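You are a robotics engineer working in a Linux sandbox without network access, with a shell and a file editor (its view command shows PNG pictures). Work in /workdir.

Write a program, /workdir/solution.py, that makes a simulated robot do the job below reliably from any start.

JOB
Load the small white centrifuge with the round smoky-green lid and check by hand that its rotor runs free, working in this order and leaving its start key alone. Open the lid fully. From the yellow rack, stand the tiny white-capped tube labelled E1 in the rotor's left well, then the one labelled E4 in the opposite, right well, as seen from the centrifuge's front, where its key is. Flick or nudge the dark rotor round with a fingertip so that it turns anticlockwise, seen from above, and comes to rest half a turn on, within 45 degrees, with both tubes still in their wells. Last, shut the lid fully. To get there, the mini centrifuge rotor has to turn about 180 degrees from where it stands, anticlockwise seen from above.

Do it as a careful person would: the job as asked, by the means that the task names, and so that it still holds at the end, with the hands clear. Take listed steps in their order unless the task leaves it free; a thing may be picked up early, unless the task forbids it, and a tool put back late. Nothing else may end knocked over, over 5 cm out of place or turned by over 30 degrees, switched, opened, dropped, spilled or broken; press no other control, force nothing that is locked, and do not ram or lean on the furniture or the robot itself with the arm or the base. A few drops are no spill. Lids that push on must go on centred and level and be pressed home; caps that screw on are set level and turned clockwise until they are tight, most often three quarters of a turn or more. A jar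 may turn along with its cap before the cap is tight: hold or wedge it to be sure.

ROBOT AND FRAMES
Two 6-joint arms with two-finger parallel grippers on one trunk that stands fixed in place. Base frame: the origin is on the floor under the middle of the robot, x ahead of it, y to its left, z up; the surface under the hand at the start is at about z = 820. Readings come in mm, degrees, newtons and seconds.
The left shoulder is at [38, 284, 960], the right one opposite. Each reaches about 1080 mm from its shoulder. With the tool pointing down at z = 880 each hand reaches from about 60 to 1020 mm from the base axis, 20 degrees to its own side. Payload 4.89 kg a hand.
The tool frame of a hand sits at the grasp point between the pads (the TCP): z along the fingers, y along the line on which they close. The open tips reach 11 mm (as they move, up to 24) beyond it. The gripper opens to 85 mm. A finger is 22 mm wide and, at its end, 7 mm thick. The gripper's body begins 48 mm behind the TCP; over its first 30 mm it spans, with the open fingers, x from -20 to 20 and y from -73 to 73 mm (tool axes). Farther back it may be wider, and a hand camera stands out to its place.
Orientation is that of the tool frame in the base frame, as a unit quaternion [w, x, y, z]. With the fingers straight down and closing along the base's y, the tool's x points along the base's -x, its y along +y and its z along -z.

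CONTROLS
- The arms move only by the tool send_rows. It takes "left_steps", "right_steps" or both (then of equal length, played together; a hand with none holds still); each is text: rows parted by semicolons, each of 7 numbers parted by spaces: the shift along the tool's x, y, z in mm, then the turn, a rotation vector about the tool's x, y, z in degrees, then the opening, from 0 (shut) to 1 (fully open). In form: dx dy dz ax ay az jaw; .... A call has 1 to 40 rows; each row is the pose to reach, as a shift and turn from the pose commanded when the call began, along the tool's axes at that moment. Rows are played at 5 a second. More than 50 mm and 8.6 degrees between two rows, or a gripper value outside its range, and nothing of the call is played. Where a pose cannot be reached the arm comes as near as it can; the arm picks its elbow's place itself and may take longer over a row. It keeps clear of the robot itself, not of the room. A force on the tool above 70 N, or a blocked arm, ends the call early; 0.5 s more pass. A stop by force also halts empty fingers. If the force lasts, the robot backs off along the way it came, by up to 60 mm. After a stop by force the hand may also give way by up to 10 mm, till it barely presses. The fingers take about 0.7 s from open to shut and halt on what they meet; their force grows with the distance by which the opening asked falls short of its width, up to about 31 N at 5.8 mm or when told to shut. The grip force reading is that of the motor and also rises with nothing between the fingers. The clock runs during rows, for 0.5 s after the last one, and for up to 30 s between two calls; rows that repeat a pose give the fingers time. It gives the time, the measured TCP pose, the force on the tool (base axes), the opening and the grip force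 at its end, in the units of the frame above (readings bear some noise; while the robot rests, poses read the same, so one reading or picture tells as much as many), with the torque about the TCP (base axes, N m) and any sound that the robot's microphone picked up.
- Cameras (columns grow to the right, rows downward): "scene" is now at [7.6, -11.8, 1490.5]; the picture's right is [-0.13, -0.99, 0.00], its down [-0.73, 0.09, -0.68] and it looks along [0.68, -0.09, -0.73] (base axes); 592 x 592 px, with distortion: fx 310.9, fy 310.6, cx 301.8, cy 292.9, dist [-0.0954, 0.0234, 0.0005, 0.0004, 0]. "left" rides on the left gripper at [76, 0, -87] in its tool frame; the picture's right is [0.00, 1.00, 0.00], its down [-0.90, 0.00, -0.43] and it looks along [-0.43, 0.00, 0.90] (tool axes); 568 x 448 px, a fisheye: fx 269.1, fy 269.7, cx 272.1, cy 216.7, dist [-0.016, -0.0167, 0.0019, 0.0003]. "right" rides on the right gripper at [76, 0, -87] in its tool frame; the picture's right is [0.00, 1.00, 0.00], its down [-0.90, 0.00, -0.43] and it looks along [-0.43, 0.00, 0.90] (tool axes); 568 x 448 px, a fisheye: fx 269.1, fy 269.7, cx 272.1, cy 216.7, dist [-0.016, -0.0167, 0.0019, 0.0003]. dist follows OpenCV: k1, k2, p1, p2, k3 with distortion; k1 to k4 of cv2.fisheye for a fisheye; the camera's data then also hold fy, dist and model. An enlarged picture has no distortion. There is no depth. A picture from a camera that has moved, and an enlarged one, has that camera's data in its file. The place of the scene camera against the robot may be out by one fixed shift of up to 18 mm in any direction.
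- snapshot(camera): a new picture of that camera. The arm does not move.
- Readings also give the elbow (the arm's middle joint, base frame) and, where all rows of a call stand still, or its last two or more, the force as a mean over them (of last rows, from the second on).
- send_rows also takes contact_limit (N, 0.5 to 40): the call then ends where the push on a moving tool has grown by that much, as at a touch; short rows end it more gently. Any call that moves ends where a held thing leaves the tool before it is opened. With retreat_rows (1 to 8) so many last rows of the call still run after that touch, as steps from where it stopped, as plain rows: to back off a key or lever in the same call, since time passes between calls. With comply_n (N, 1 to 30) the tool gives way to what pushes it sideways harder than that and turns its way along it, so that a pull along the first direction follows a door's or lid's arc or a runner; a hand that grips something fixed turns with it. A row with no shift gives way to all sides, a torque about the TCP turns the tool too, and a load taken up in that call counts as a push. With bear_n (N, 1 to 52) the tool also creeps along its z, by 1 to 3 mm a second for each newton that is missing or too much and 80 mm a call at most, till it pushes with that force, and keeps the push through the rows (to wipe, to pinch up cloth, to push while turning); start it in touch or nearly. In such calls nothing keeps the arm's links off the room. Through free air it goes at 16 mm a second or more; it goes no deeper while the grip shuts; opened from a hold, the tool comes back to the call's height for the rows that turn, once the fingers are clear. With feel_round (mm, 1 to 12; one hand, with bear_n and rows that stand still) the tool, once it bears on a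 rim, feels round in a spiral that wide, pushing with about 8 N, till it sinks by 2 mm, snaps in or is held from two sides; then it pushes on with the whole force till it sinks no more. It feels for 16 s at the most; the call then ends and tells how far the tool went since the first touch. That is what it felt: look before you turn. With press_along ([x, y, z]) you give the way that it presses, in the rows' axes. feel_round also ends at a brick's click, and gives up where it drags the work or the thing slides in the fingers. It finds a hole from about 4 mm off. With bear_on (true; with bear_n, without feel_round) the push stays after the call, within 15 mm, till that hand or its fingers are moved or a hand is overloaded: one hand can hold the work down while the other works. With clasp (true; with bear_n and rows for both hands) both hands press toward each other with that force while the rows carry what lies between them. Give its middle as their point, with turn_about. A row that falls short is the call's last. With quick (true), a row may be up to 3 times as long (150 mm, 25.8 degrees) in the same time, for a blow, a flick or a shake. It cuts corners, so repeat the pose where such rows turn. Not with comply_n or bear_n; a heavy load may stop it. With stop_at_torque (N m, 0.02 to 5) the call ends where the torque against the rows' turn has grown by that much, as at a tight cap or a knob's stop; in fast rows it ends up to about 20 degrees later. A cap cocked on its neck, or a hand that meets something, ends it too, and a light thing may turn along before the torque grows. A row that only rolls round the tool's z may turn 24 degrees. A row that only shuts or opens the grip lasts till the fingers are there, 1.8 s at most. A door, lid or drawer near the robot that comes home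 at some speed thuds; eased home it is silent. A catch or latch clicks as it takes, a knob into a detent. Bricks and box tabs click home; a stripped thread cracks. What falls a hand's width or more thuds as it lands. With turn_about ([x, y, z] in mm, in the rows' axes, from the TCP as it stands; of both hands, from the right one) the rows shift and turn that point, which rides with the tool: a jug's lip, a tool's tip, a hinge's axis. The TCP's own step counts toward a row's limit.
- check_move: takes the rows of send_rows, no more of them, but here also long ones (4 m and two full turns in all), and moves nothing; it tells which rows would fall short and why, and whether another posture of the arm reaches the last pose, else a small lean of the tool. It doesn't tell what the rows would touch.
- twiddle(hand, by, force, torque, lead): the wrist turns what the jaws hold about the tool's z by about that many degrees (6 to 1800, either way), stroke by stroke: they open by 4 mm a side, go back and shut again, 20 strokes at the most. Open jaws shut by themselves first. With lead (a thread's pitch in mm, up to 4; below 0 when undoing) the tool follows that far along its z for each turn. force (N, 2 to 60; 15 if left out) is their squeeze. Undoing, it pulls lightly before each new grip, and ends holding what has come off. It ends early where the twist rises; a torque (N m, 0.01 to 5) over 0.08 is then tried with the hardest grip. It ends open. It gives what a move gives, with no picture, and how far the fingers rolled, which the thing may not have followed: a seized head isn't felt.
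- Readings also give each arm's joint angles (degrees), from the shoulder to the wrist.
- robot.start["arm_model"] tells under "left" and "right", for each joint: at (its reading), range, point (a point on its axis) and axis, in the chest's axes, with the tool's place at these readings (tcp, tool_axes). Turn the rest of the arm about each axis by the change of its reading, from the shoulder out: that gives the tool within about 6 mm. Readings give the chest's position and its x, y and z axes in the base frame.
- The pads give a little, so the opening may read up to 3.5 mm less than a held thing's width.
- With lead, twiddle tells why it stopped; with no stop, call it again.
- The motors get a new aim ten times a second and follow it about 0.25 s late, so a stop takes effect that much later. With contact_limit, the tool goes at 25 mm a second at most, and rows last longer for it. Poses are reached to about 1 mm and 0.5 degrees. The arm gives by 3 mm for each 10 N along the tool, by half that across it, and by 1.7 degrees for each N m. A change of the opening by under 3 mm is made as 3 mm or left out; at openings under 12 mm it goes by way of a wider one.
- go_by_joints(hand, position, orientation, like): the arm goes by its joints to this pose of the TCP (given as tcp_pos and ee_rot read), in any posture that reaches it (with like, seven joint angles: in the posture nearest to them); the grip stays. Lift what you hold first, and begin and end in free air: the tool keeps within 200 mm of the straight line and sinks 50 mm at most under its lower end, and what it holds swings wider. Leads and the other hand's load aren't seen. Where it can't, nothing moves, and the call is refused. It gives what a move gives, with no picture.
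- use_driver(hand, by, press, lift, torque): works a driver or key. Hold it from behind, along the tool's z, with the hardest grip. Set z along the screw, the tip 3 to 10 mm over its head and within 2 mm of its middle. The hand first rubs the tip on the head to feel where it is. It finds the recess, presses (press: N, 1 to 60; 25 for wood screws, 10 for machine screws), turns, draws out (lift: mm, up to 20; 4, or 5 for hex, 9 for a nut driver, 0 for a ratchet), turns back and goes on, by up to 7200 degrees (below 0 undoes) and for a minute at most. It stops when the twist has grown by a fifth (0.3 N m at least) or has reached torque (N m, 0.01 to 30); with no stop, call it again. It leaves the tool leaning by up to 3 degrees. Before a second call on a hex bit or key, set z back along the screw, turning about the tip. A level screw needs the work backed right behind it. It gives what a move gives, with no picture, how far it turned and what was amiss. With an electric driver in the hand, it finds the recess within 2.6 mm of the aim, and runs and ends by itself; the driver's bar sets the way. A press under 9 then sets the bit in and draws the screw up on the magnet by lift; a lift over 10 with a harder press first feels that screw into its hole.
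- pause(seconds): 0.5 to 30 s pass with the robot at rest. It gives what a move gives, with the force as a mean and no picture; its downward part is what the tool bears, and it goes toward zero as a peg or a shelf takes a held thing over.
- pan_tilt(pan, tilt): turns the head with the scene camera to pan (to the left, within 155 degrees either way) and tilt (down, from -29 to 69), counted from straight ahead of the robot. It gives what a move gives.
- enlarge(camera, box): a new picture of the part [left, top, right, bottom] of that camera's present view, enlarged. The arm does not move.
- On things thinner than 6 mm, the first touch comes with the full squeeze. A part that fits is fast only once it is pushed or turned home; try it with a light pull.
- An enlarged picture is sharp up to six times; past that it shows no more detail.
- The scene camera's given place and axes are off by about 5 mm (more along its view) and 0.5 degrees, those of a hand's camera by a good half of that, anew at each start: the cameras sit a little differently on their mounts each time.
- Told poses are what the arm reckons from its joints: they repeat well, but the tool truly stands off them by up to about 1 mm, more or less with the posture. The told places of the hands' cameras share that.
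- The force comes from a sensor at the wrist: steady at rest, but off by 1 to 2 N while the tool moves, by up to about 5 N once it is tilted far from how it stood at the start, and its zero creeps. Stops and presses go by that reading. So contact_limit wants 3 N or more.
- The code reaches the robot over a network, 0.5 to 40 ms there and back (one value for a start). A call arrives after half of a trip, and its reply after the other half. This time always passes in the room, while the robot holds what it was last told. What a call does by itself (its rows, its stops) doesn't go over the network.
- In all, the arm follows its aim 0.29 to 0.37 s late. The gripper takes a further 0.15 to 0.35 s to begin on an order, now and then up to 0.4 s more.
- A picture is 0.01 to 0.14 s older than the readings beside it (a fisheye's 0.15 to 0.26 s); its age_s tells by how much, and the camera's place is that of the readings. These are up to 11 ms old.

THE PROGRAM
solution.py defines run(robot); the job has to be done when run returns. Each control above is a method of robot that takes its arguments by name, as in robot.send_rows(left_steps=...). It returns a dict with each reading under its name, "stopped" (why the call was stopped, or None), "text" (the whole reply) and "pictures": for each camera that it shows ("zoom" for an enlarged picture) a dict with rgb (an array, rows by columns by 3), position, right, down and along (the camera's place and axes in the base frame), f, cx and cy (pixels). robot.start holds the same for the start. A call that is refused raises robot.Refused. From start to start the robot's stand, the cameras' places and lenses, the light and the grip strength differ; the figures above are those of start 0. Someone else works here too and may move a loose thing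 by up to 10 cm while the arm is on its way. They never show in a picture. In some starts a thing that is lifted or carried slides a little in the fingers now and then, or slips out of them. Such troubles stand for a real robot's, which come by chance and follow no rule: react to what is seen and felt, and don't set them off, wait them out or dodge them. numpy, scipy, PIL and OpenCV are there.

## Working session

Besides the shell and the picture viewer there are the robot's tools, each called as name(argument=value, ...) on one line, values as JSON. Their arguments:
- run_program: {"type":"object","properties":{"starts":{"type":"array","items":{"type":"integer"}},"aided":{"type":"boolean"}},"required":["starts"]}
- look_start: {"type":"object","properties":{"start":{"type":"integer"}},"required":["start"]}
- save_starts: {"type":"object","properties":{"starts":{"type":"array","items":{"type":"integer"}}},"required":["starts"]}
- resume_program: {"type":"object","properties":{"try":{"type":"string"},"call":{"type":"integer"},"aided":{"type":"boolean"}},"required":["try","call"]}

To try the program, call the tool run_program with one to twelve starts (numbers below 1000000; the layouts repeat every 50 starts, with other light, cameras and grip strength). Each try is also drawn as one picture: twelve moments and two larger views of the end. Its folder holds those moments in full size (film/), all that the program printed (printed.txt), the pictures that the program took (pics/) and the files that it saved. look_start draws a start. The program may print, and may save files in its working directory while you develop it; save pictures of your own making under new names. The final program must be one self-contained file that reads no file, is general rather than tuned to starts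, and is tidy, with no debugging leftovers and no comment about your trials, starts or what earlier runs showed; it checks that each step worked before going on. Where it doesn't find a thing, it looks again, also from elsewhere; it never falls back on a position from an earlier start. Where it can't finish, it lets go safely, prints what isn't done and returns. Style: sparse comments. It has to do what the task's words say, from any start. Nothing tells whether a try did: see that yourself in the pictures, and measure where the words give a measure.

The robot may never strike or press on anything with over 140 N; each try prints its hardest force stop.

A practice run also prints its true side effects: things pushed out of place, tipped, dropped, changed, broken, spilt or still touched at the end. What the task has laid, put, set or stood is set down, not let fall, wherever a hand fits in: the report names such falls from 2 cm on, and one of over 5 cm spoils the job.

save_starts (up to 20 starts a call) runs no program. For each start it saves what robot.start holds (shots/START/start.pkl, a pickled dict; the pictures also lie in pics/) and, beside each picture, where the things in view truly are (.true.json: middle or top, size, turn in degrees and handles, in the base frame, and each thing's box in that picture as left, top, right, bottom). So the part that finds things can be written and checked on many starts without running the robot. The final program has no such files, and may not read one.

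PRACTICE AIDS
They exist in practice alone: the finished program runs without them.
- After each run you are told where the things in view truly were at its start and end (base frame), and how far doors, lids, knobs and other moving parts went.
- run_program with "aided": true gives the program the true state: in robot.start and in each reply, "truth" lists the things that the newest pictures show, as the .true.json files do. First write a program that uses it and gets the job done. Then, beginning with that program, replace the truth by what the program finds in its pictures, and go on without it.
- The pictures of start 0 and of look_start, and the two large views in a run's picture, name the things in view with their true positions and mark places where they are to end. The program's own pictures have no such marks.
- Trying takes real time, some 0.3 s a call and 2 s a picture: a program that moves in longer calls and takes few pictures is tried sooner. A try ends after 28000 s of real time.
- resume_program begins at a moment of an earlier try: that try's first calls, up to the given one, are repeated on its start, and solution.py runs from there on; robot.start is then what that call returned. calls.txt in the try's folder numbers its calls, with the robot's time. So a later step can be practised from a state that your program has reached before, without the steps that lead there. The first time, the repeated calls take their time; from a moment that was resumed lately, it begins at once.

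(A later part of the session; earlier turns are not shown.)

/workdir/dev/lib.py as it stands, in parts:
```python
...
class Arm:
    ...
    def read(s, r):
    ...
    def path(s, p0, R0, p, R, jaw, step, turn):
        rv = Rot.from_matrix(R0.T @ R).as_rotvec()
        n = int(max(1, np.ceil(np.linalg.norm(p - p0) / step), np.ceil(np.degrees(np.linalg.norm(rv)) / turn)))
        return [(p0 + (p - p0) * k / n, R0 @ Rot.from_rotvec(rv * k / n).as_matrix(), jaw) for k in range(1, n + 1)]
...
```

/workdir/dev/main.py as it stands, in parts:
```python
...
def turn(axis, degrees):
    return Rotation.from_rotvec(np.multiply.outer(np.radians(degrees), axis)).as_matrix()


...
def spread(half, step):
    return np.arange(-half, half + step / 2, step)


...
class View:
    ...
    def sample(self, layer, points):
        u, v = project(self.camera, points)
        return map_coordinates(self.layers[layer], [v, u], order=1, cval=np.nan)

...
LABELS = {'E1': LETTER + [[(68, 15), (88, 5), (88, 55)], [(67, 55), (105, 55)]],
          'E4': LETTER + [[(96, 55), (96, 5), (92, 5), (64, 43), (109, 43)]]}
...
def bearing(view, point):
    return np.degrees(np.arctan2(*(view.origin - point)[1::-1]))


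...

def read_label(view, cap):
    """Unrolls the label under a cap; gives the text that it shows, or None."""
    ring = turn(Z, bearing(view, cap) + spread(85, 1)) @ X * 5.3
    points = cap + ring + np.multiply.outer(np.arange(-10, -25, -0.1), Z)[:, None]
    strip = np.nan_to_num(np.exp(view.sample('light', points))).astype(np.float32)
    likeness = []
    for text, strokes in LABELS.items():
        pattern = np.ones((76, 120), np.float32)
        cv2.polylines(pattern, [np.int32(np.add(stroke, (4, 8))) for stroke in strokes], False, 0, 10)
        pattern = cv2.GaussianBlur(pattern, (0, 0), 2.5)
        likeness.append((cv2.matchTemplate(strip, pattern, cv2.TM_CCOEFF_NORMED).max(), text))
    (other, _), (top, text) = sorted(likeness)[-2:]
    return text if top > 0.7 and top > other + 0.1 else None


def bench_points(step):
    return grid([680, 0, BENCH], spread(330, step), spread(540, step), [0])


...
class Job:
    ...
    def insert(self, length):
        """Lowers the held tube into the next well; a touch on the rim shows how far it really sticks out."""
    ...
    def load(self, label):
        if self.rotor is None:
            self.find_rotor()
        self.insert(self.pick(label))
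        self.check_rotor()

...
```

```bash
cd /workdir; sed -n 420,660p dev/main.py; cat dev/dbg.py
```

```text
            self.hand.play([self.under_lid(start, back) for back in (30, 15)]
                           + [self.under_lid(a) for a in np.arange(start, 95, 3)])
            self.hand.play([self.under_lid(a) for a in np.arange(95, 106, 0.6)], contact_limit=3)
            self.hand.go(*self.under_lid(100, 70))
            angle = self.lid_angle()
            if angle > 97:
                return
        raise Trouble('the lid does not stay fully open')

    def find_rotor(self):
        self.hand.go(self.at(-40, 0, 210), pointing(), jaw=1)
        for shift in (0, 15):
            self.rotor = self.survey(fit_rotor, self.machine, self.at(-shift, 0, 165), 70, 65)
            if self.rotor is not None:
                self.machine[:2] = self.rotor[:2]
                self.start_yaw = self.rotor[3]
                return
        raise Trouble('the rotor is not to be seen')

    def see_rotor(self, expected_turn=0.0):
        view = self.hand.look(self.at(0, 0, 80), 68)
        pose, score = fit_rotor(view, self.rotor + [0, 0, 0, expected_turn], self.filled)
        if score < 0.4:
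            raise Trouble('the rotor is not to be seen')
        self.rotor = np.array([*pose[:2], BENCH, pose[3]])
        self.machine[:2] = pose[:2]
        return view

    def check_rotor(self, expected_turn=0.0):
        self.hand.go(self.at(0, 0, 170), pointing(), jaw=1)
        view = self.see_rotor(expected_turn)
        for well in placed(self.rotor)(WELLS[:self.filled]):
            if fit_cap(view, np.array([*well[:2], BENCH + CAP_IN_WELL]))[1] < 0.45:
                raise Trouble('a tube is not standing in its well')

    def rack_places(self):
        if self.rack is not None:
            yield self.rack
        self.hand.go(np.array([*self.hand.aim_pos[:2], CARRY]), pointing())
        self.hand.park()
        for view in self.scene_views():
            yield from sorted(yellow_spots(view), key=lambda spot: apart(spot, self.machine))[:2]
            self.hand.park()

    def find_tube(self, label):
        """Gives the top of the cap of the tube with this label."""
        for near in self.rack_places():
            middle = np.array([*near[:2], BENCH])
            if not self.hand.reach(middle + (CARRY - BENCH) * Z, pointing(), jaw=1):
                continue
            self.hand.go(middle + 150 * Z, pointing())
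            view = self.hand.look(middle + 30 * Z, 95)
            rack, score = fit_rack(view, near)
            if score < 0.55:
                continue
            self.rack = rack
            holes = placed(rack)(HOLES * [1, 1, 0] + CAP_IN_RACK * Z)
            caps = [cap for cap, score in (fit_cap(view, hole) for hole in holes) if score > 0.55]
            for heading in rack[3] + np.array([0, 30, -30]) if caps else ():
                self.hand.go(rack[:3] + turn(Z, heading) @ [-50, 0, 104], pointing(heading, 25))
                view = self.hand.look(rack[:3] + 30 * Z, 58)
                for cap in caps:
                    if read_label(view, cap) == label:
                        return cap
            self.hand.go(middle + (CARRY - BENCH) * Z, pointing())
        raise Trouble('tube %s is not to be found in the yellow rack' % label)

    def pick(self, label):
        """Takes the tube by its cap; gives how far its foot lies beyond the TCP."""
        for _ in range(4):
            cap = self.find_tube(label)
            rot = pointing(self.rack[3])
            self.hand.go(cap + 42 * Z, rot, jaw=0.4)
            cap, score = fit_cap(self.hand.look(cap - 12 * Z, 30), cap)
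            if score < 0.55:
                continue
            self.hand.go(cap + 32 * Z, rot)
            if self.hand.reach(cap + 5 * Z, rot, step=5, contact_limit=4):
                self.hand.grip(0)
                self.picked_at = self.hand.pos, rot
                length = self.hand.pos[2] - BENCH - TUBE_FOOT
                if self.holding() and self.hand.reach(cap + 32 * Z, rot, step=6):
                    if self.hand.reach(np.array([*cap[:2], CARRY]), rot, step=20) and self.holding():
                        return length
            self.hand.grip(0.4)
            self.hand.go(np.array([*cap[:2], CARRY]), rot)
        raise Trouble('tube %s could not be picked up' % label)

    def holding(self):
        return self.hand.jaw == 0 and 8 < self.hand.opening < 16

    def insert(self, length):
        """Lowers the held tube into the next well; a touch on the rim shows how far it really sticks out."""
        hand, rot = self.hand, pointing()
        well = placed(self.rotor)(WELLS[self.filled])
        hand.go(np.array([*well[:2], CARRY]), rot, step=20)
        for offset in [(0, 0)] * 3 + [(0.8, 0), (-0.8, 0), (0, 0.8), (0, -0.8), (1.6, 0), (-1.6, 0)]:
            hand.go(well + (length + 27) * Z, rot, step=15)
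            view = self.see_rotor()
            well = placed(self.rotor)(WELLS[self.filled])
            foot, score = fit_foot(view, hand.pos + length * hand.rot[:, 2])
            if not self.holding():
                break
            held = hand.rot.T @ (foot - hand.pos) if score > 0.5 else length * Z
            entry = well + (*offset, 0) - rot @ held
            if hand.reach(entry + 4 * Z, rot, step=4, contact_limit=3):
                hand.reach(entry - 25 * Z, rot, step=1.5, contact_limit=3)
            depth = entry[2] - hand.pos[2]
            if depth > 12:
                hand.grip(0.27)
                hand.go(hand.aim_pos + 45 * Z, step=15)
                self.filled += 1
                return
            length -= depth
            hand.go(hand.aim_pos + 8 * Z)
        raise Trouble('the tube does not go into its well')

    def load(self, label):
        if self.rotor is None:
            self.find_rotor()
        self.insert(self.pick(label))
        self.check_rotor()

    def behind_sleeve(self, direction, height):
        tip = self.rotor[:3] + turn(Z, direction) @ X * 31 + height * Z
        return tip + FINGERTIP * Z, pointing(direction - 180)

    def spin(self):
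        """Nudges an empty sleeve along, a quarter turn at a time; it runs 28 degrees ahead of the fingertip."""
        for _ in range(5):
            left = self.start_yaw + 180 - self.rotor[3]
            if left < 12:
                break
            first = (self.rotor[3] - 75) % 180 + 75
            last = min(first + left, first + 95, 275)
            self.hand.go(*self.behind_sleeve(first - 36, 145), jaw=0)
            self.hand.go(*self.behind_sleeve(first - 36, 112))
            if self.hand.reach(*self.behind_sleeve(first - 36, 70), step=4, contact_limit=3):
                self.hand.play([self.behind_sleeve(a, 70) for a in np.linspace(first - 36, last - 29, 26)[1:]])
                self.hand.reach(*self.behind_sleeve(last - 34, 70))
                expected = last - first
            else:
                expected = 0
            self.hand.go(np.array([*self.hand.aim_pos[:2], BENCH + 170]))
            self.check_rotor(expected)
        if abs(self.start_yaw + 180 - self.rotor[3]) > 35:
            raise Trouble('the rotor has turned by %.0f degrees' % (self.rotor[3] - self.start_yaw))

    def hook(self, angle, back=0.0):
        """The shut fingers lie slantwise behind the left edge of the lid."""
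        outward = turn(Z, -75) @ -X
        upright = turn(Z, self.machine[3]) @ turn(Y, 100)
        along, across = upright @ (Z - outward) / 2 ** 0.5, -upright @ (Z + outward) / 2 ** 0.5
        edge = on_lid(self.machine, angle, np.array([-4, 0, 115]) + LID_RADIUS * outward)
        return edge - 16 * across - (8 + back) * along, np.c_[across, np.cross(along, across), along]

    def over_lid(self, angle):
        """The lower edge of the shut fingertips lies on the lid, before its handle."""
        rot = self.facing(0, 48 - 0.4 * angle)
        return on_lid(self.machine, angle, np.array([-64, 0, 116])) - rot @ [11, 0, FINGERTIP], rot

    def shut_lid(self):
        hand = self.hand
        hand.go(self.at(-30, 60, 220), pointing(), jaw=0)
        hand.go(*self.hook(100, 70))
        angle = 100
        for _ in range(3):
            start = min(angle + 6, 100)
            hand.go(*self.hook(start, 70))
            if hand.reach(*self.hook(start), step=5, contact_limit=4):
                hand.play([self.hook(a) for a in np.linspace(start, 45, 20)[1:]], contact_limit=8)
            hand.go(hand.aim_pos - 70 * hand.rot[:, 2])
            angle = self.lid_angle()
            if angle < 52:
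                break
        else:
            raise Trouble('the lid does not come forward')
        hand.go(self.at(-110, 70, 280), self.facing(-20, 40))
        for _ in range(3):
            pos, rot = self.over_lid(angle + 12)
            hand.go(pos - 30 * rot[:, 2], rot)
            hand.play([(pos, rot)] + [self.over_lid(a) for a in np.arange(angle + 9, 7, -2.5)], contact_limit=8)
            rest, clicked = hand.force, False
            for a in np.arange(6, -7, -0.8):
                hand.reach(*self.over_lid(a), hold=0, step=5, loaded=True)
                clicked |= hand.clicked
                if clicked and a < 0 or np.linalg.norm(hand.force - rest) > 42:
                    break
            pos, rot = self.over_lid(0)
            hand.reach(pos, rot, step=3, loaded=True)
            hand.go(pos - 25 * rot[:, 2], rot, step=8)
            hand.go(self.at(-75, 0, 205), self.facing(0, 30))
            angle = self.lid_angle()
            if angle < (4 if clicked else 1):
                return
        raise Trouble('the lid does not click shut')

    def put_back(self):
        hand, (pos, rot) = self.hand, self.picked_at
        for spot in (hand.aim_pos, pos):
            hand.reach(np.array([*spot[:2], CARRY]))
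        for offset in grid(0, [0, -1.5, 1.5, -3, 3], [0, -1.5, 1.5], [0]):
            hand.reach(pos + offset + 40 * Z, rot)
            hand.reach(pos + offset - 2 * Z, rot, step=3, contact_limit=3)
            if hand.pos[2] < pos[2] + 10:
                break
        hand.grip(0.4)

    def clear(self):
        if self.holding():
            self.put_back()
        elif self.hand.jaw == 0 and self.hand.opening > 20:
            self.hand.grip(1)
        for arm in (self.hand, self.helper):
            arm.reach(arm.aim_pos - 60 * arm.rot[:, 2])
            arm.reach(np.array(PARK[arm.hand]), pointing())


def run(robot):
    job = Job(robot)
    steps = [('open the lid', job.open_lid),
             ('stand E1 in the left well', lambda: job.load('E1')),
             ('stand E4 in the right well', lambda: job.load('E4')),
             ('turn the rotor half a turn', job.spin),
             ('shut the lid', job.shut_lid)]
    try:
        while steps:
            steps[0][1]()
            steps.pop(0)
        print('Done: both tubes are loaded, the rotor ran free for half a turn and the lid is shut.')
    except (Trouble, robot.Refused) as trouble:
        print('Stopped because %s. Not done: %s.' % (trouble, '; '.join(name for name, _ in steps)))
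    job.clear()


# ---- development wrapper
import pickle, traceback
np.set_printoptions(precision=2, suppress=True, linewidth=220)
_log = open('log.txt', 'w')
def log(*a): print(*a, file=_log, flush=True)
TRUE = {}
class Proxy:
    def __init__(s, robot): s.r, s.start, s.Refused, s.n, s.last = robot, robot.start, robot.Refused, 0, robot.start
    def __getattr__(s, name):
        def call(**kw):
            r = getattr(s.r, name)(**kw); s.n += 1
            if 'left_tcp_pos' in r: s.last = r
            if r.get('pictures'):
                pic = list(r['pictures'].values())[0]
                pickle.dump(dict(pic=pic, p=JOB.hand.pos, R=JOB.hand.rot, off=JOB.hand.eye_error.copy(), machine=None if JOB.machine is None else JOB.machine.copy(), rotor=JOB.rotor, filled=JOB.filled, truth=r.get('truth'), where=where()), open('p%03d.pkl' % s.n, 'wb'))
                t = r.get('truth') or []
                T = {x['name'].replace('mini centrifuge ', ''): x for x in t}
                log('#%d PIC' % s.n, where(), {k: (T[k]['centre'][:2], T[k].get('now', T[k].get('yaw'))) for k in ('lid', 'mini centrifuge', 'rotor', 'micro tube rack') if k in T}, [(x['centre'], x['tilt']) for x in t if x['name'] == 'micro tube'])
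            return r
        return call
def where(): return '>'.join(f.name for f in traceback.extract_stack() if f.name in Job.__dict__ and f.name != '__init__')
_play = Arm.play
def play(s, poses, loaded=False, **kw):
    ok = _play(s, poses, loaded, **kw); r = s.robot.last
    extra = [l for l in r['text'].split('\n') if not l.startswith(('left', 'right', 'chest', 'head', 'time', 'stopped'))]
    log('#%d' % s.robot.n, s.hand[0], where().split('>')[-1], len(poses), 'to', np.round(poses[-1][0], 1), 'err', np.round(s.pos - poses[-1][0], 1), 'f', s.force, 'o', s.opening, 't', r['time_s'], '' if ok else 'SHORT', (r['stopped'] or '')[:110], *extra)
    return ok
Arm.play = play
def spy(name):
    f = globals()[name]
    def g(*a, **k):
        out = f(*a, **k); log('   ', name, *(out if isinstance(out, tuple) else [out])); return out
    globals()[name] = g
for _n in 'fit_machine fit_rotor fit_rack fit_cap fit_foot fit_lid read_label yellow_spots'.split(): spy(_n)
_survey = Job.survey
def survey(s, *a):
    out = _survey(s, *a); log('    SURVEY', out, s.hand.eye_error); return out
Job.survey = survey
_init = Job.__init__
def init(s, robot):
    global JOB
    JOB = s; _init(s, robot)
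Job.__init__ = init
_run = run
def run(robot): _run(Proxy(robot))
```

```bash
cd /workdir; grep -n "read_label" -B3 -A3 runs/015_start9/log.txt | cut -c1-200 | head -80; ls runs/015_start9 runs/015_start9/pics | head -100
```

```text
68-    fit_cap [579.53  88.53 873.7 ] 0.18448043
69-#49 l find_tube 5 to [519.3  59.2 924. ] err [-0.1  0.2 -0.2] f [ 2.3 -1.4  0.8] o 85.1 t 101.8  
70-#50 PIC load>pick>find_tube {'lid': ([810.0, 50.0], 100.0), 'mini centrifuge': ([708.0, 50.0], -90.0), 'rotor': ([715.0, 50.0], 0.0), 'micro tube rack': ([570.0, 60.0], -90.0)} [([560.0, 91.0, 849.
71:    read_label E4
72:    read_label E1
73-#51 l pick 5 to [559.2  90.3 915.7] err [-0.5 -0.1  0.3] f [0.1 0.  0.4] o 33.9 t 103.5  
74-#52 PIC load>pick {'lid': ([810.0, 50.0], 100.0), 'mini centrifuge': ([708.0, 50.0], -90.0), 'rotor': ([715.0, 50.0], 0.0), 'micro tube rack': ([570.0, 60.0], -90.0)} [([560.0, 91.0, 849.0], 0), ([
75-    fit_cap [559.43  90.52 873.7 ] 0.8202553
--
105-    fit_cap [577.78  88.03 873.7 ] 0.19445403
106-#70 l find_tube 5 to [519.5  58.9 924. ] err [-0.   0.1  0.1] f [ 1.9 -0.8  0.2] o 84.8 t 134.1  
107-#71 PIC load>pick>find_tube {'lid': ([810.0, 50.0], 100.0), 'mini centrifuge': ([708.0, 50.0], -90.0), 'rotor': ([715.0, 50.0], -0.1), 'micro tube rack': ([570.0, 60.0], -90.0)} [([715.0, 84.0, 89
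108:    read_label None
109-#72 l find_tube 6 to [526.3  33.9 924. ] err [-0.6 -0.8  0.2] f [ 1.2 -0.3  0.5] o 84.8 t 136.0  
110-#73 PIC load>pick>find_tube {'lid': ([810.0, 50.0], 100.0), 'mini centrifuge': ([708.0, 50.0], -90.0), 'rotor': ([715.0, 50.0], -0.1), 'micro tube rack': ([570.0, 60.0], -90.0)} [([715.0, 84.0, 89
111:    read_label None
112-#74 l find_tube 10 to [526.1  83.9 924. ] err [ 0.4 -0.4 -0.3] f [ 2.1 -0.3  0.7] o 84.8 t 138.7  
113-#75 PIC load>pick>find_tube {'lid': ([810.0, 50.0], 100.0), 'mini centrifuge': ([708.0, 50.0], -90.0), 'rotor': ([715.0, 50.0], -0.1), 'micro tube rack': ([570.0, 60.0], -90.0)} [([715.0, 84.0, 89
114:    read_label None
115-#76 l find_tube 7 to [ 569.3   59.3 1012. ] err [-0.6  0.2 -0.6] f [ 0.4  0.3 -0.2] o 84.8 t 140.9  
116-#77 l rack_places 2 to [ 569.    59.4 1012. ] err [ 0.8 -0.1  0.4] f [0.1 0.7 0.1] o 84.8 t 141.9  
117-#78 l rack_places 13 to [ 430.  330. 1200.] err [-0.4  0.8 -1.1] f [ 0.3 -0.1  0. ] o 84.8 t 145.2  
--
131-    fit_cap [579.86  85.93 873.7 ] 0.21320744
132-#84 l find_tube 5 to [519.5  59.3 924. ] err [ 0.3  0.1 -0.8] f [ 1.8 -0.8  0.5] o 84.8 t 152.9  
133-#85 PIC load>pick>find_tube {'lid': ([810.0, 50.0], 100.0), 'mini centrifuge': ([708.0, 50.0], -90.0), 'rotor': ([715.0, 50.0], -0.1), 'micro tube rack': ([570.0, 60.0], -90.0)} [([715.0, 84.0, 89
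134:    read_label E4
135-#86 l pick 5 to [559.6  28.6 915.7] err [-0.5 -0.1  0.8] f [0.3 0.4 0.4] o 33.9 t 154.7  
136-#87 PIC load>pick {'lid': ([810.0, 50.0], 100.0), 'mini centrifuge': ([708.0, 50.0], -90.0), 'rotor': ([715.0, 50.0], -0.1), 'micro tube rack': ([570.0, 60.0], -90.0)} [([715.0, 84.0, 897.0], 0), 
137-    fit_cap [559.06  29.38 873.7 ] 0.8147567
runs/015_start9:
calls.txt
film
film.png
log.txt
p004.pkl
p006.pkl
p008.pkl
p010.pkl
p012.pkl
p014.pkl
p029.pkl
p034.pkl
p037.pkl
p039.pkl
p041.pkl
p045.pkl
p048.pkl
p050.pkl
p052.pkl
p060.pkl
p066.pkl
p069.pkl
p071.pkl
p073.pkl
p075.pkl
p080.pkl
p083.pkl
p085.pkl
p087.pkl
p095.pkl
p101.pkl
p109.pkl
p117.pkl
p124.pkl
p141.pkl
pics
printed.txt
solution.py

runs/015_start9/pics:
000_left.json
000_left.png
000_right.json
000_right.png
000_scene.json
000_scene.png
005_scene.json
005_scene.png
007_zoom.json
007_zoom.png
010_zoom.json
010_zoom.png
012_zoom.json
012_zoom.png
015_zoom.json
015_zoom.png
018_zoom.json
018_zoom.png
038_left.json
038_left.png
045_left.json
045_left.png
049_zoom.json
049_zoom.png
052_zoom.json
052_zoom.png
054_zoom.json
054_zoom.png
059_scene.json
059_scene.png
062_zoom.json
062_zoom.png
065_zoom.json
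065_zoom.png
067_zoom.json
067_zoom.png
077_zoom.json
077_zoom.png
084_zoom.json
084_zoom.png
088_zoom.json
088_zoom.png
090_zoom.json
090_zoom.png
092_zoom.json
092_zoom.png
095_zoom.json
095_zoom.png
101_scene.json
101_scene.png
104_zoom.json
104_zoom.png
106_zoom.json
106_zoom.png
109_zoom.json
109_zoom.png
118_zoom.json
118_zoom.png
125_zoom.json
```

```bash
cd /workdir; sed -n 93,135p runs/015_start9/log.txt | cut -c1-260; cat dev/mont.py; python dev/mont.py 3 runs/015_start9/pics/088_zoom.png runs/015_start9/pics/090_zoom.png runs/015_start9/pics/092_zoom.png runs/015_start9/pics/095_zoom.png runs/015_start9/pics/104_zoom.png runs/015_start9/pics/106_zoom.png
```

```text
    fit_cap [714.86  83.75 921.7 ] 0.66455585
#67 l find_tube 6 to [ 569.3   59.3 1012. ] err [-0.2  0.5 -0.7] f [0.6 0.2 0.2] o 84.8 t 130.9  
#68 l find_tube 3 to [569.3  59.3 970. ] err [ 0.2  0.2 -0.3] f [ 0.3 -0.1  0.6] o 84.8 t 132.2  
#69 PIC load>pick>find_tube {'lid': ([810.0, 50.0], 100.0), 'mini centrifuge': ([708.0, 50.0], -90.0), 'rotor': ([715.0, 50.0], -0.1), 'micro tube rack': ([570.0, 60.0], -90.0)} [([715.0, 84.0, 897.0], 0), ([560.0, 29.0, 849.0], 0)]
    fit_rack [569.51  59.   820.     0.15] 0.7995909
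    fit_cap [559.49  28.27 873.7 ] 0.7947213
    fit_cap [555.43  53.82 873.7 ] 0.16777664
    fit_cap [564.38  73.82 873.7 ] 0.24853766
    fit_cap [560.33  88.02 873.7 ] 0.37037733
    fit_cap [577.79  33.98 873.7 ] 0.22283398
    fit_cap [577.73  49.43 873.7 ] 0.23045851
    fit_cap [577.68  67.18 873.7 ] 0.22564049
    fit_cap [577.78  88.03 873.7 ] 0.19445403
#70 l find_tube 5 to [519.5  58.9 924. ] err [-0.   0.1  0.1] f [ 1.9 -0.8  0.2] o 84.8 t 134.1  
#71 PIC load>pick>find_tube {'lid': ([810.0, 50.0], 100.0), 'mini centrifuge': ([708.0, 50.0], -90.0), 'rotor': ([715.0, 50.0], -0.1), 'micro tube rack': ([570.0, 60.0], -90.0)} [([715.0, 84.0, 897.0], 0), ([560.0, 29.0, 849.0], 0)]
    read_label None
#72 l find_tube 6 to [526.3  33.9 924. ] err [-0.6 -0.8  0.2] f [ 1.2 -0.3  0.5] o 84.8 t 136.0  
#73 PIC load>pick>find_tube {'lid': ([810.0, 50.0], 100.0), 'mini centrifuge': ([708.0, 50.0], -90.0), 'rotor': ([715.0, 50.0], -0.1), 'micro tube rack': ([570.0, 60.0], -90.0)} [([715.0, 84.0, 897.0], 0), ([560.0, 29.0, 849.0], 0)]
    read_label None
#74 l find_tube 10 to [526.1  83.9 924. ] err [ 0.4 -0.4 -0.3] f [ 2.1 -0.3  0.7] o 84.8 t 138.7  
#75 PIC load>pick>find_tube {'lid': ([810.0, 50.0], 100.0), 'mini centrifuge': ([708.0, 50.0], -90.0), 'rotor': ([715.0, 50.0], -0.1), 'micro tube rack': ([570.0, 60.0], -90.0)} [([715.0, 84.0, 897.0], 0), ([560.0, 29.0, 849.0], 0)]
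    read_label None
#76 l find_tube 7 to [ 569.3   59.3 1012. ] err [-0.6  0.2 -0.6] f [ 0.4  0.3 -0.2] o 84.8 t 140.9  
#77 l rack_places 2 to [ 569.    59.4 1012. ] err [ 0.8 -0.1  0.4] f [0.1 0.7 0.1] o 84.8 t 141.9  
#78 l rack_places 13 to [ 430.  330. 1200.] err [-0.4  0.8 -1.1] f [ 0.3 -0.1  0. ] o 84.8 t 145.2  
#80 PIC load>pick>find_tube>rack_places>scene_views {'lid': ([810.0, 50.0], 100.0), 'rotor': ([715.0, 50.0], -0.1)} [([715.0, 84.0, 897.0], 0), ([560.0, 29.0, 849.0], 0)]
    yellow_spots [array([582.51,  59.73, 835.  ]), array([ 626.01, -422.2 ,  835.  ])]
#81 l find_tube 14 to [ 582.5   59.7 1012. ] err [ 0.7  0.1 -0.2] f [0.8 0.5 0.3] o 84.8 t 149.8  
#82 l find_tube 3 to [582.5  59.7 970. ] err [0.7 0.3 0.2] f [0.6 0.  0.2] o 84.8 t 151.1  
#83 PIC load>pick>find_tube {'lid': ([810.0, 50.0], 100.0), 'mini centrifuge': ([708.0, 50.0], -90.0), 'rotor': ([715.0, 50.0], -0.1), 'micro tube rack': ([570.0, 60.0], -90.0)} [([715.0, 84.0, 897.0], 0), ([560.0, 29.0, 849.0], 0)]
    fit_rack [569.46  59.28 820.     0.  ] 0.8169693
    fit_cap [559.56  28.58 873.7 ] 0.8038036
    fit_cap [557.21  54.48 873.7 ] 0.17202134
    fit_cap [553.66  74.18 873.7 ] 0.23018222
    fit_cap [562.56  88.28 873.7 ] 0.36593303
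    fit_cap [580.16  33.48 873.7 ] 0.21274237
    fit_cap [580.16  48.93 873.7 ] 0.21337728
    fit_cap [579.96  68.78 873.7 ] 0.21025442
    fit_cap [579.86  85.93 873.7 ] 0.21320744
#84 l find_tube 5 to [519.5  59.3 924. ] err [ 0.3  0.1 -0.8] f [ 1.8 -0.8  0.5] o 84.8 t 152.9  
#85 PIC load>pick>find_tube {'lid': ([810.0, 50.0], 100.0), 'mini centrifuge': ([708.0, 50.0], -90.0), 'rotor': ([715.0, 50.0], -0.1), 'micro tube rack': ([570.0, 60.0], -90.0)} [([715.0, 84.0, 897.0], 0), ([560.0, 29.0, 849.0], 0)]
    read_label E4
#86 l pick 5 to [559.6  28.6 915.7] err [-0.5 -0.1  0.8] f [0.3 0.4 0.4] o 33.9 t 154.7  
import sys,cv2,numpy as np
def mont(files,out,cols=3,h=None,rot=True):
    ims=[]
    for f in files:
        im=cv2.imread(f) if isinstance(f,str) else f
        if h: im=cv2.resize(im,(int(im.shape[1]*h/im.shape[0]),h),interpolation=cv2.INTER_CUBIC)
        im=im.copy()
        if isinstance(f,str): cv2.putText(im,f.split('/')[-1],(5,15),0,0.5,(0,255,255),1)
        ims.append(im)
    H=max(i.shape[0] for i in ims);W=max(i.shape[1] for i in ims)
    rows=(len(ims)+cols-1)//cols
    M=np.zeros((H*rows,W*cols,3),np.uint8)
    for k,i in enumerate(ims): M[k//cols*H:k//cols*H+i.shape[0],k%cols*W:k%cols*W+i.shape[1]]=i
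    cv2.imwrite(out,M)
if __name__=='__main__':
    mont(sys.argv[2:],'/workdir/m.png',int(sys.argv[1]))
```

View /workdir/m.png

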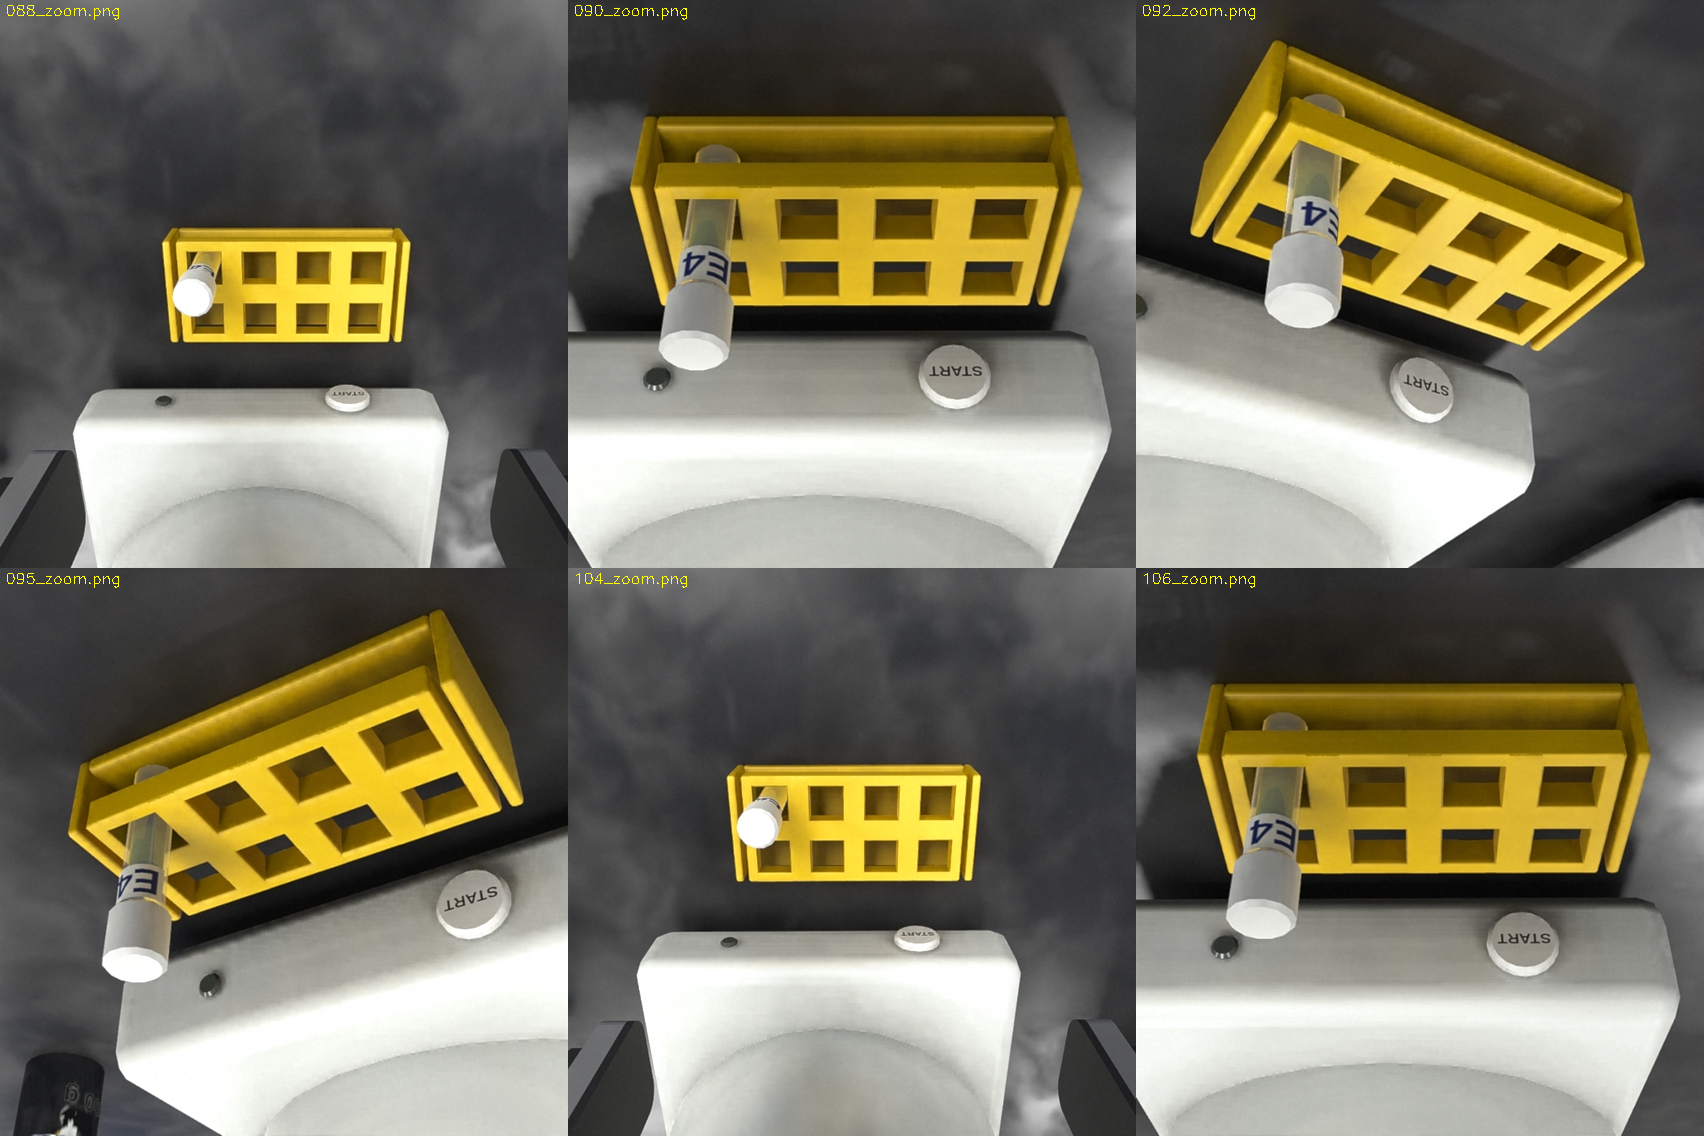

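```bash
cd /workdir; cat > dev/tlabel.py <<'EOF'
import sys,glob,pickle,numpy as np,cv2
sys.path.insert(0,'dev')
from main import *
def scores(view,cap,offs):
    out={}
    b=bearing(view,cap)
    ring = turn(Z, b + spread(85, 1)) @ X * 5.3
    for o in offs:
        points = cap + o*(turn(Z,b)@Y) + ring + np.multiply.outer(np.arange(-10, -25, -0.1), Z)[:, None]
        strip = np.nan_to_num(np.exp(view.sample('light', points))).astype(np.float32)
        for text, strokes in LABELS.items():
            pattern = np.ones((76, 120), np.float32)
            cv2.polylines(pattern, [np.int32(np.add(stroke, (4, 8))) for stroke in strokes], False, 0, 10)
            pattern = cv2.GaussianBlur(pattern, (0, 0), 2.5)
            out.setdefault(text,[]).append(cv2.matchTemplate(strip, pattern, cv2.TM_CCOEFF_NORMED).max())
    return out
for f in sorted(glob.glob('runs/01[4-9]_start*/p*.pkl')):
    d=pickle.load(open(f,'rb'))
    if not d['where'].endswith('find_tube') or d['p'][2]>940: continue
    v=View(d['pic'],d['R']@d['off'])
    for t in d['truth']:
        if t['name']=='micro tube' and t['centre'][2]<860:
            cap=np.array([*t['centre'][:2],873.7])
            s0=scores(v,cap,[0]); s=scores(v,cap,spread(2,0.4))
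            print(f[5:],cap[:2],'0:',{k:round(float(max(x)),2) for k,x in s0.items()},'search:',{k:(round(float(max(x)),2),round(float(spread(2,.4)[np.argmax(x)]),1)) for k,x in s.items()})
EOF
python dev/tlabel.py
```

```text
014_start2/p050.pkl [610.  41.] 0: {'E1': 0.93, 'E4': 0.62} search: {'E1': (0.93, -0.0), 'E4': (0.64, 0.4)}
014_start2/p050.pkl [610. -21.] 0: {'E1': 0.6, 'E4': 0.93} search: {'E1': (0.62, -0.4), 'E4': (0.93, -0.0)}
014_start2/p075.pkl [610. -21.] 0: {'E1': 0.6, 'E4': 0.8} search: {'E1': (0.62, 0.4), 'E4': (0.92, 0.8)}
015_start4/p050.pkl [560.  -9.] 0: {'E1': 0.79, 'E4': 0.59} search: {'E1': (0.9, -0.8), 'E4': (0.6, -0.4)}
015_start4/p050.pkl [560. -71.] 0: {'E1': 0.49, 'E4': 0.67} search: {'E1': (0.62, -1.2), 'E4': (0.91, -0.8)}
015_start4/p071.pkl [560. -71.] 0: {'E1': 0.55, 'E4': 0.85} search: {'E1': (0.62, -0.8), 'E4': (0.93, -0.4)}
015_start5/p050.pkl [560.  41.] 0: {'E1': 0.88, 'E4': 0.62} search: {'E1': (0.92, -0.4), 'E4': (0.62, -0.0)}
015_start5/p050.pkl [560. -21.] 0: {'E1': 0.55, 'E4': 0.86} search: {'E1': (0.62, -0.8), 'E4': (0.92, -0.4)}
015_start5/p071.pkl [560. -21.] 0: {'E1': 0.57, 'E4': 0.89} search: {'E1': (0.61, -0.8), 'E4': (0.91, -0.4)}
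015_start6/p050.pkl [610.  91.] 0: {'E1': 0.82, 'E4': 0.53} search: {'E1': (0.93, 0.8), 'E4': (0.64, 1.2)}
015_start6/p050.pkl [610.  29.] 0: {'E1': 0.62, 'E4': 0.84} search: {'E1': (0.62, -0.0), 'E4': (0.91, 0.4)}
015_start6/p071.pkl [610.  29.] 0: {'E1': 0.61, 'E4': 0.8} search: {'E1': (0.62, 0.4), 'E4': (0.92, 0.8)}
015_start7/p050.pkl [510.  41.] 0: {'E1': 0.91, 'E4': 0.6} search: {'E1': (0.91, -0.0), 'E4': (0.61, 0.4)}
015_start7/p050.pkl [510. -21.] 0: {'E1': 0.55, 'E4': 0.86} search: {'E1': (0.61, -0.8), 'E4': (0.92, -0.4)}
015_start7/p071.pkl [510. -21.] 0: {'E1': 0.57, 'E4': 0.9} search: {'E1': (0.61, -0.4), 'E4': (0.9, -0.0)}
015_start8/p050.pkl [610.  41.] 0: {'E1': 0.79, 'E4': 0.54} search: {'E1': (0.92, 0.8), 'E4': (0.63, 1.2)}
015_start8/p050.pkl [610. -21.] 0: {'E1': 0.56, 'E4': 0.75} search: {'E1': (0.61, 0.4), 'E4': (0.92, 0.8)}
015_start8/p071.pkl [610. -21.] 0: {'E1': 0.5, 'E4': 0.66} search: {'E1': (0.6, 0.8), 'E4': (0.91, 1.2)}
015_start9/p050.pkl [560.  91.] 0: {'E1': 0.91, 'E4': 0.57} search: {'E1': (0.94, 0.4), 'E4': (0.63, 0.8)}
015_start9/p050.pkl [560.  29.] 0: {'E1': 0.6, 'E4': 0.93} search: {'E1': (0.62, -0.4), 'E4': (0.93, -0.0)}
015_start9/p071.pkl [560.  29.] 0: {'E1': 0.58, 'E4': 0.91} search: {'E1': (0.62, -0.8), 'E4': (0.92, -0.4)}
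015_start9/p073.pkl [560.  29.] 0: {'E1': 0.54, 'E4': 0.41} search: {'E1': (0.54, -0.0), 'E4': (0.5, -0.4)}
015_start9/p075.pkl [560.  29.] 0: {'E1': 0.52, 'E4': 0.81} search: {'E1': (0.52, -0.0), 'E4': (0.81, -0.0)}
015_start9/p085.pkl [560.  29.] 0: {'E1': 0.6, 'E4': 0.92} search: {'E1': (0.62, -0.4), 'E4': (0.92, -0.0)}
```

```bash
cd /workdir; python - <<'EOF'
s=open('dev/main.py').read()
old=s[s.index('def read_label'):s.index('def bench_points')]
new='''def read_label(view, cap):
    """Unrolls the label under a cap; gives the text that it shows, or None."""
    toward = bearing(view, cap)
    sheet = cap + turn(Z, toward + spread(85, 1)) @ X * 5.3 + np.arange(-10, -25, -0.1)[:, None, None] * Z
    strips = [np.nan_to_num(np.exp(view.sample('light', sheet + aside * turn(Z, toward) @ Y))).astype(np.float32)
              for aside in spread(2.4, 0.4)]
    likeness = []
    for text, strokes in LABELS.items():
        pattern = np.ones((76, 120), np.float32)
        cv2.polylines(pattern, [np.int32(np.add(stroke, (4, 8))) for stroke in strokes], False, 0, 10)
        pattern = cv2.GaussianBlur(pattern, (0, 0), 2.5)
        likeness.append((max(cv2.matchTemplate(s, pattern, cv2.TM_CCOEFF_NORMED).max() for s in strips), text))
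    (other, _), (top, text) = sorted(likeness)[-2:]
    return text if top > 0.72 and top > other + 0.1 else None


'''
s=s.replace(old,new)
open('dev/main.py','w').write(s)
EOF
cat > dev/tlabel2.py <<'EOF'
import sys,glob,pickle,numpy as np,cv2
sys.path.insert(0,'dev')
from main import *
out=[]
for f in sorted(glob.glob('runs/01[4-9]_start*/p*.pkl')):
    d=pickle.load(open(f,'rb'))
    if not d['where'].endswith('find_tube') or d['p'][2]>940: continue
    v=View(d['pic'],d['R']@d['off'])
    out.append([read_label(v,np.array([*t['centre'][:2],873.7])+[0.5,1,0]) for t in d['truth'] if t['name']=='micro tube' and t['centre'][2]<860])
print(out)
EOF
python dev/tlabel2.py; cat dev/main.py dev/dbg.py > solution.py
```

```text
[['E1', 'E4'], ['E4'], ['E1', 'E4'], ['E4'], ['E1', 'E4'], ['E4'], ['E1', 'E4'], ['E4'], ['E1', 'E4'], ['E4'], ['E1', 'E4'], ['E4'], ['E1', 'E4'], ['E4'], [None], ['E4'], ['E4']]
```

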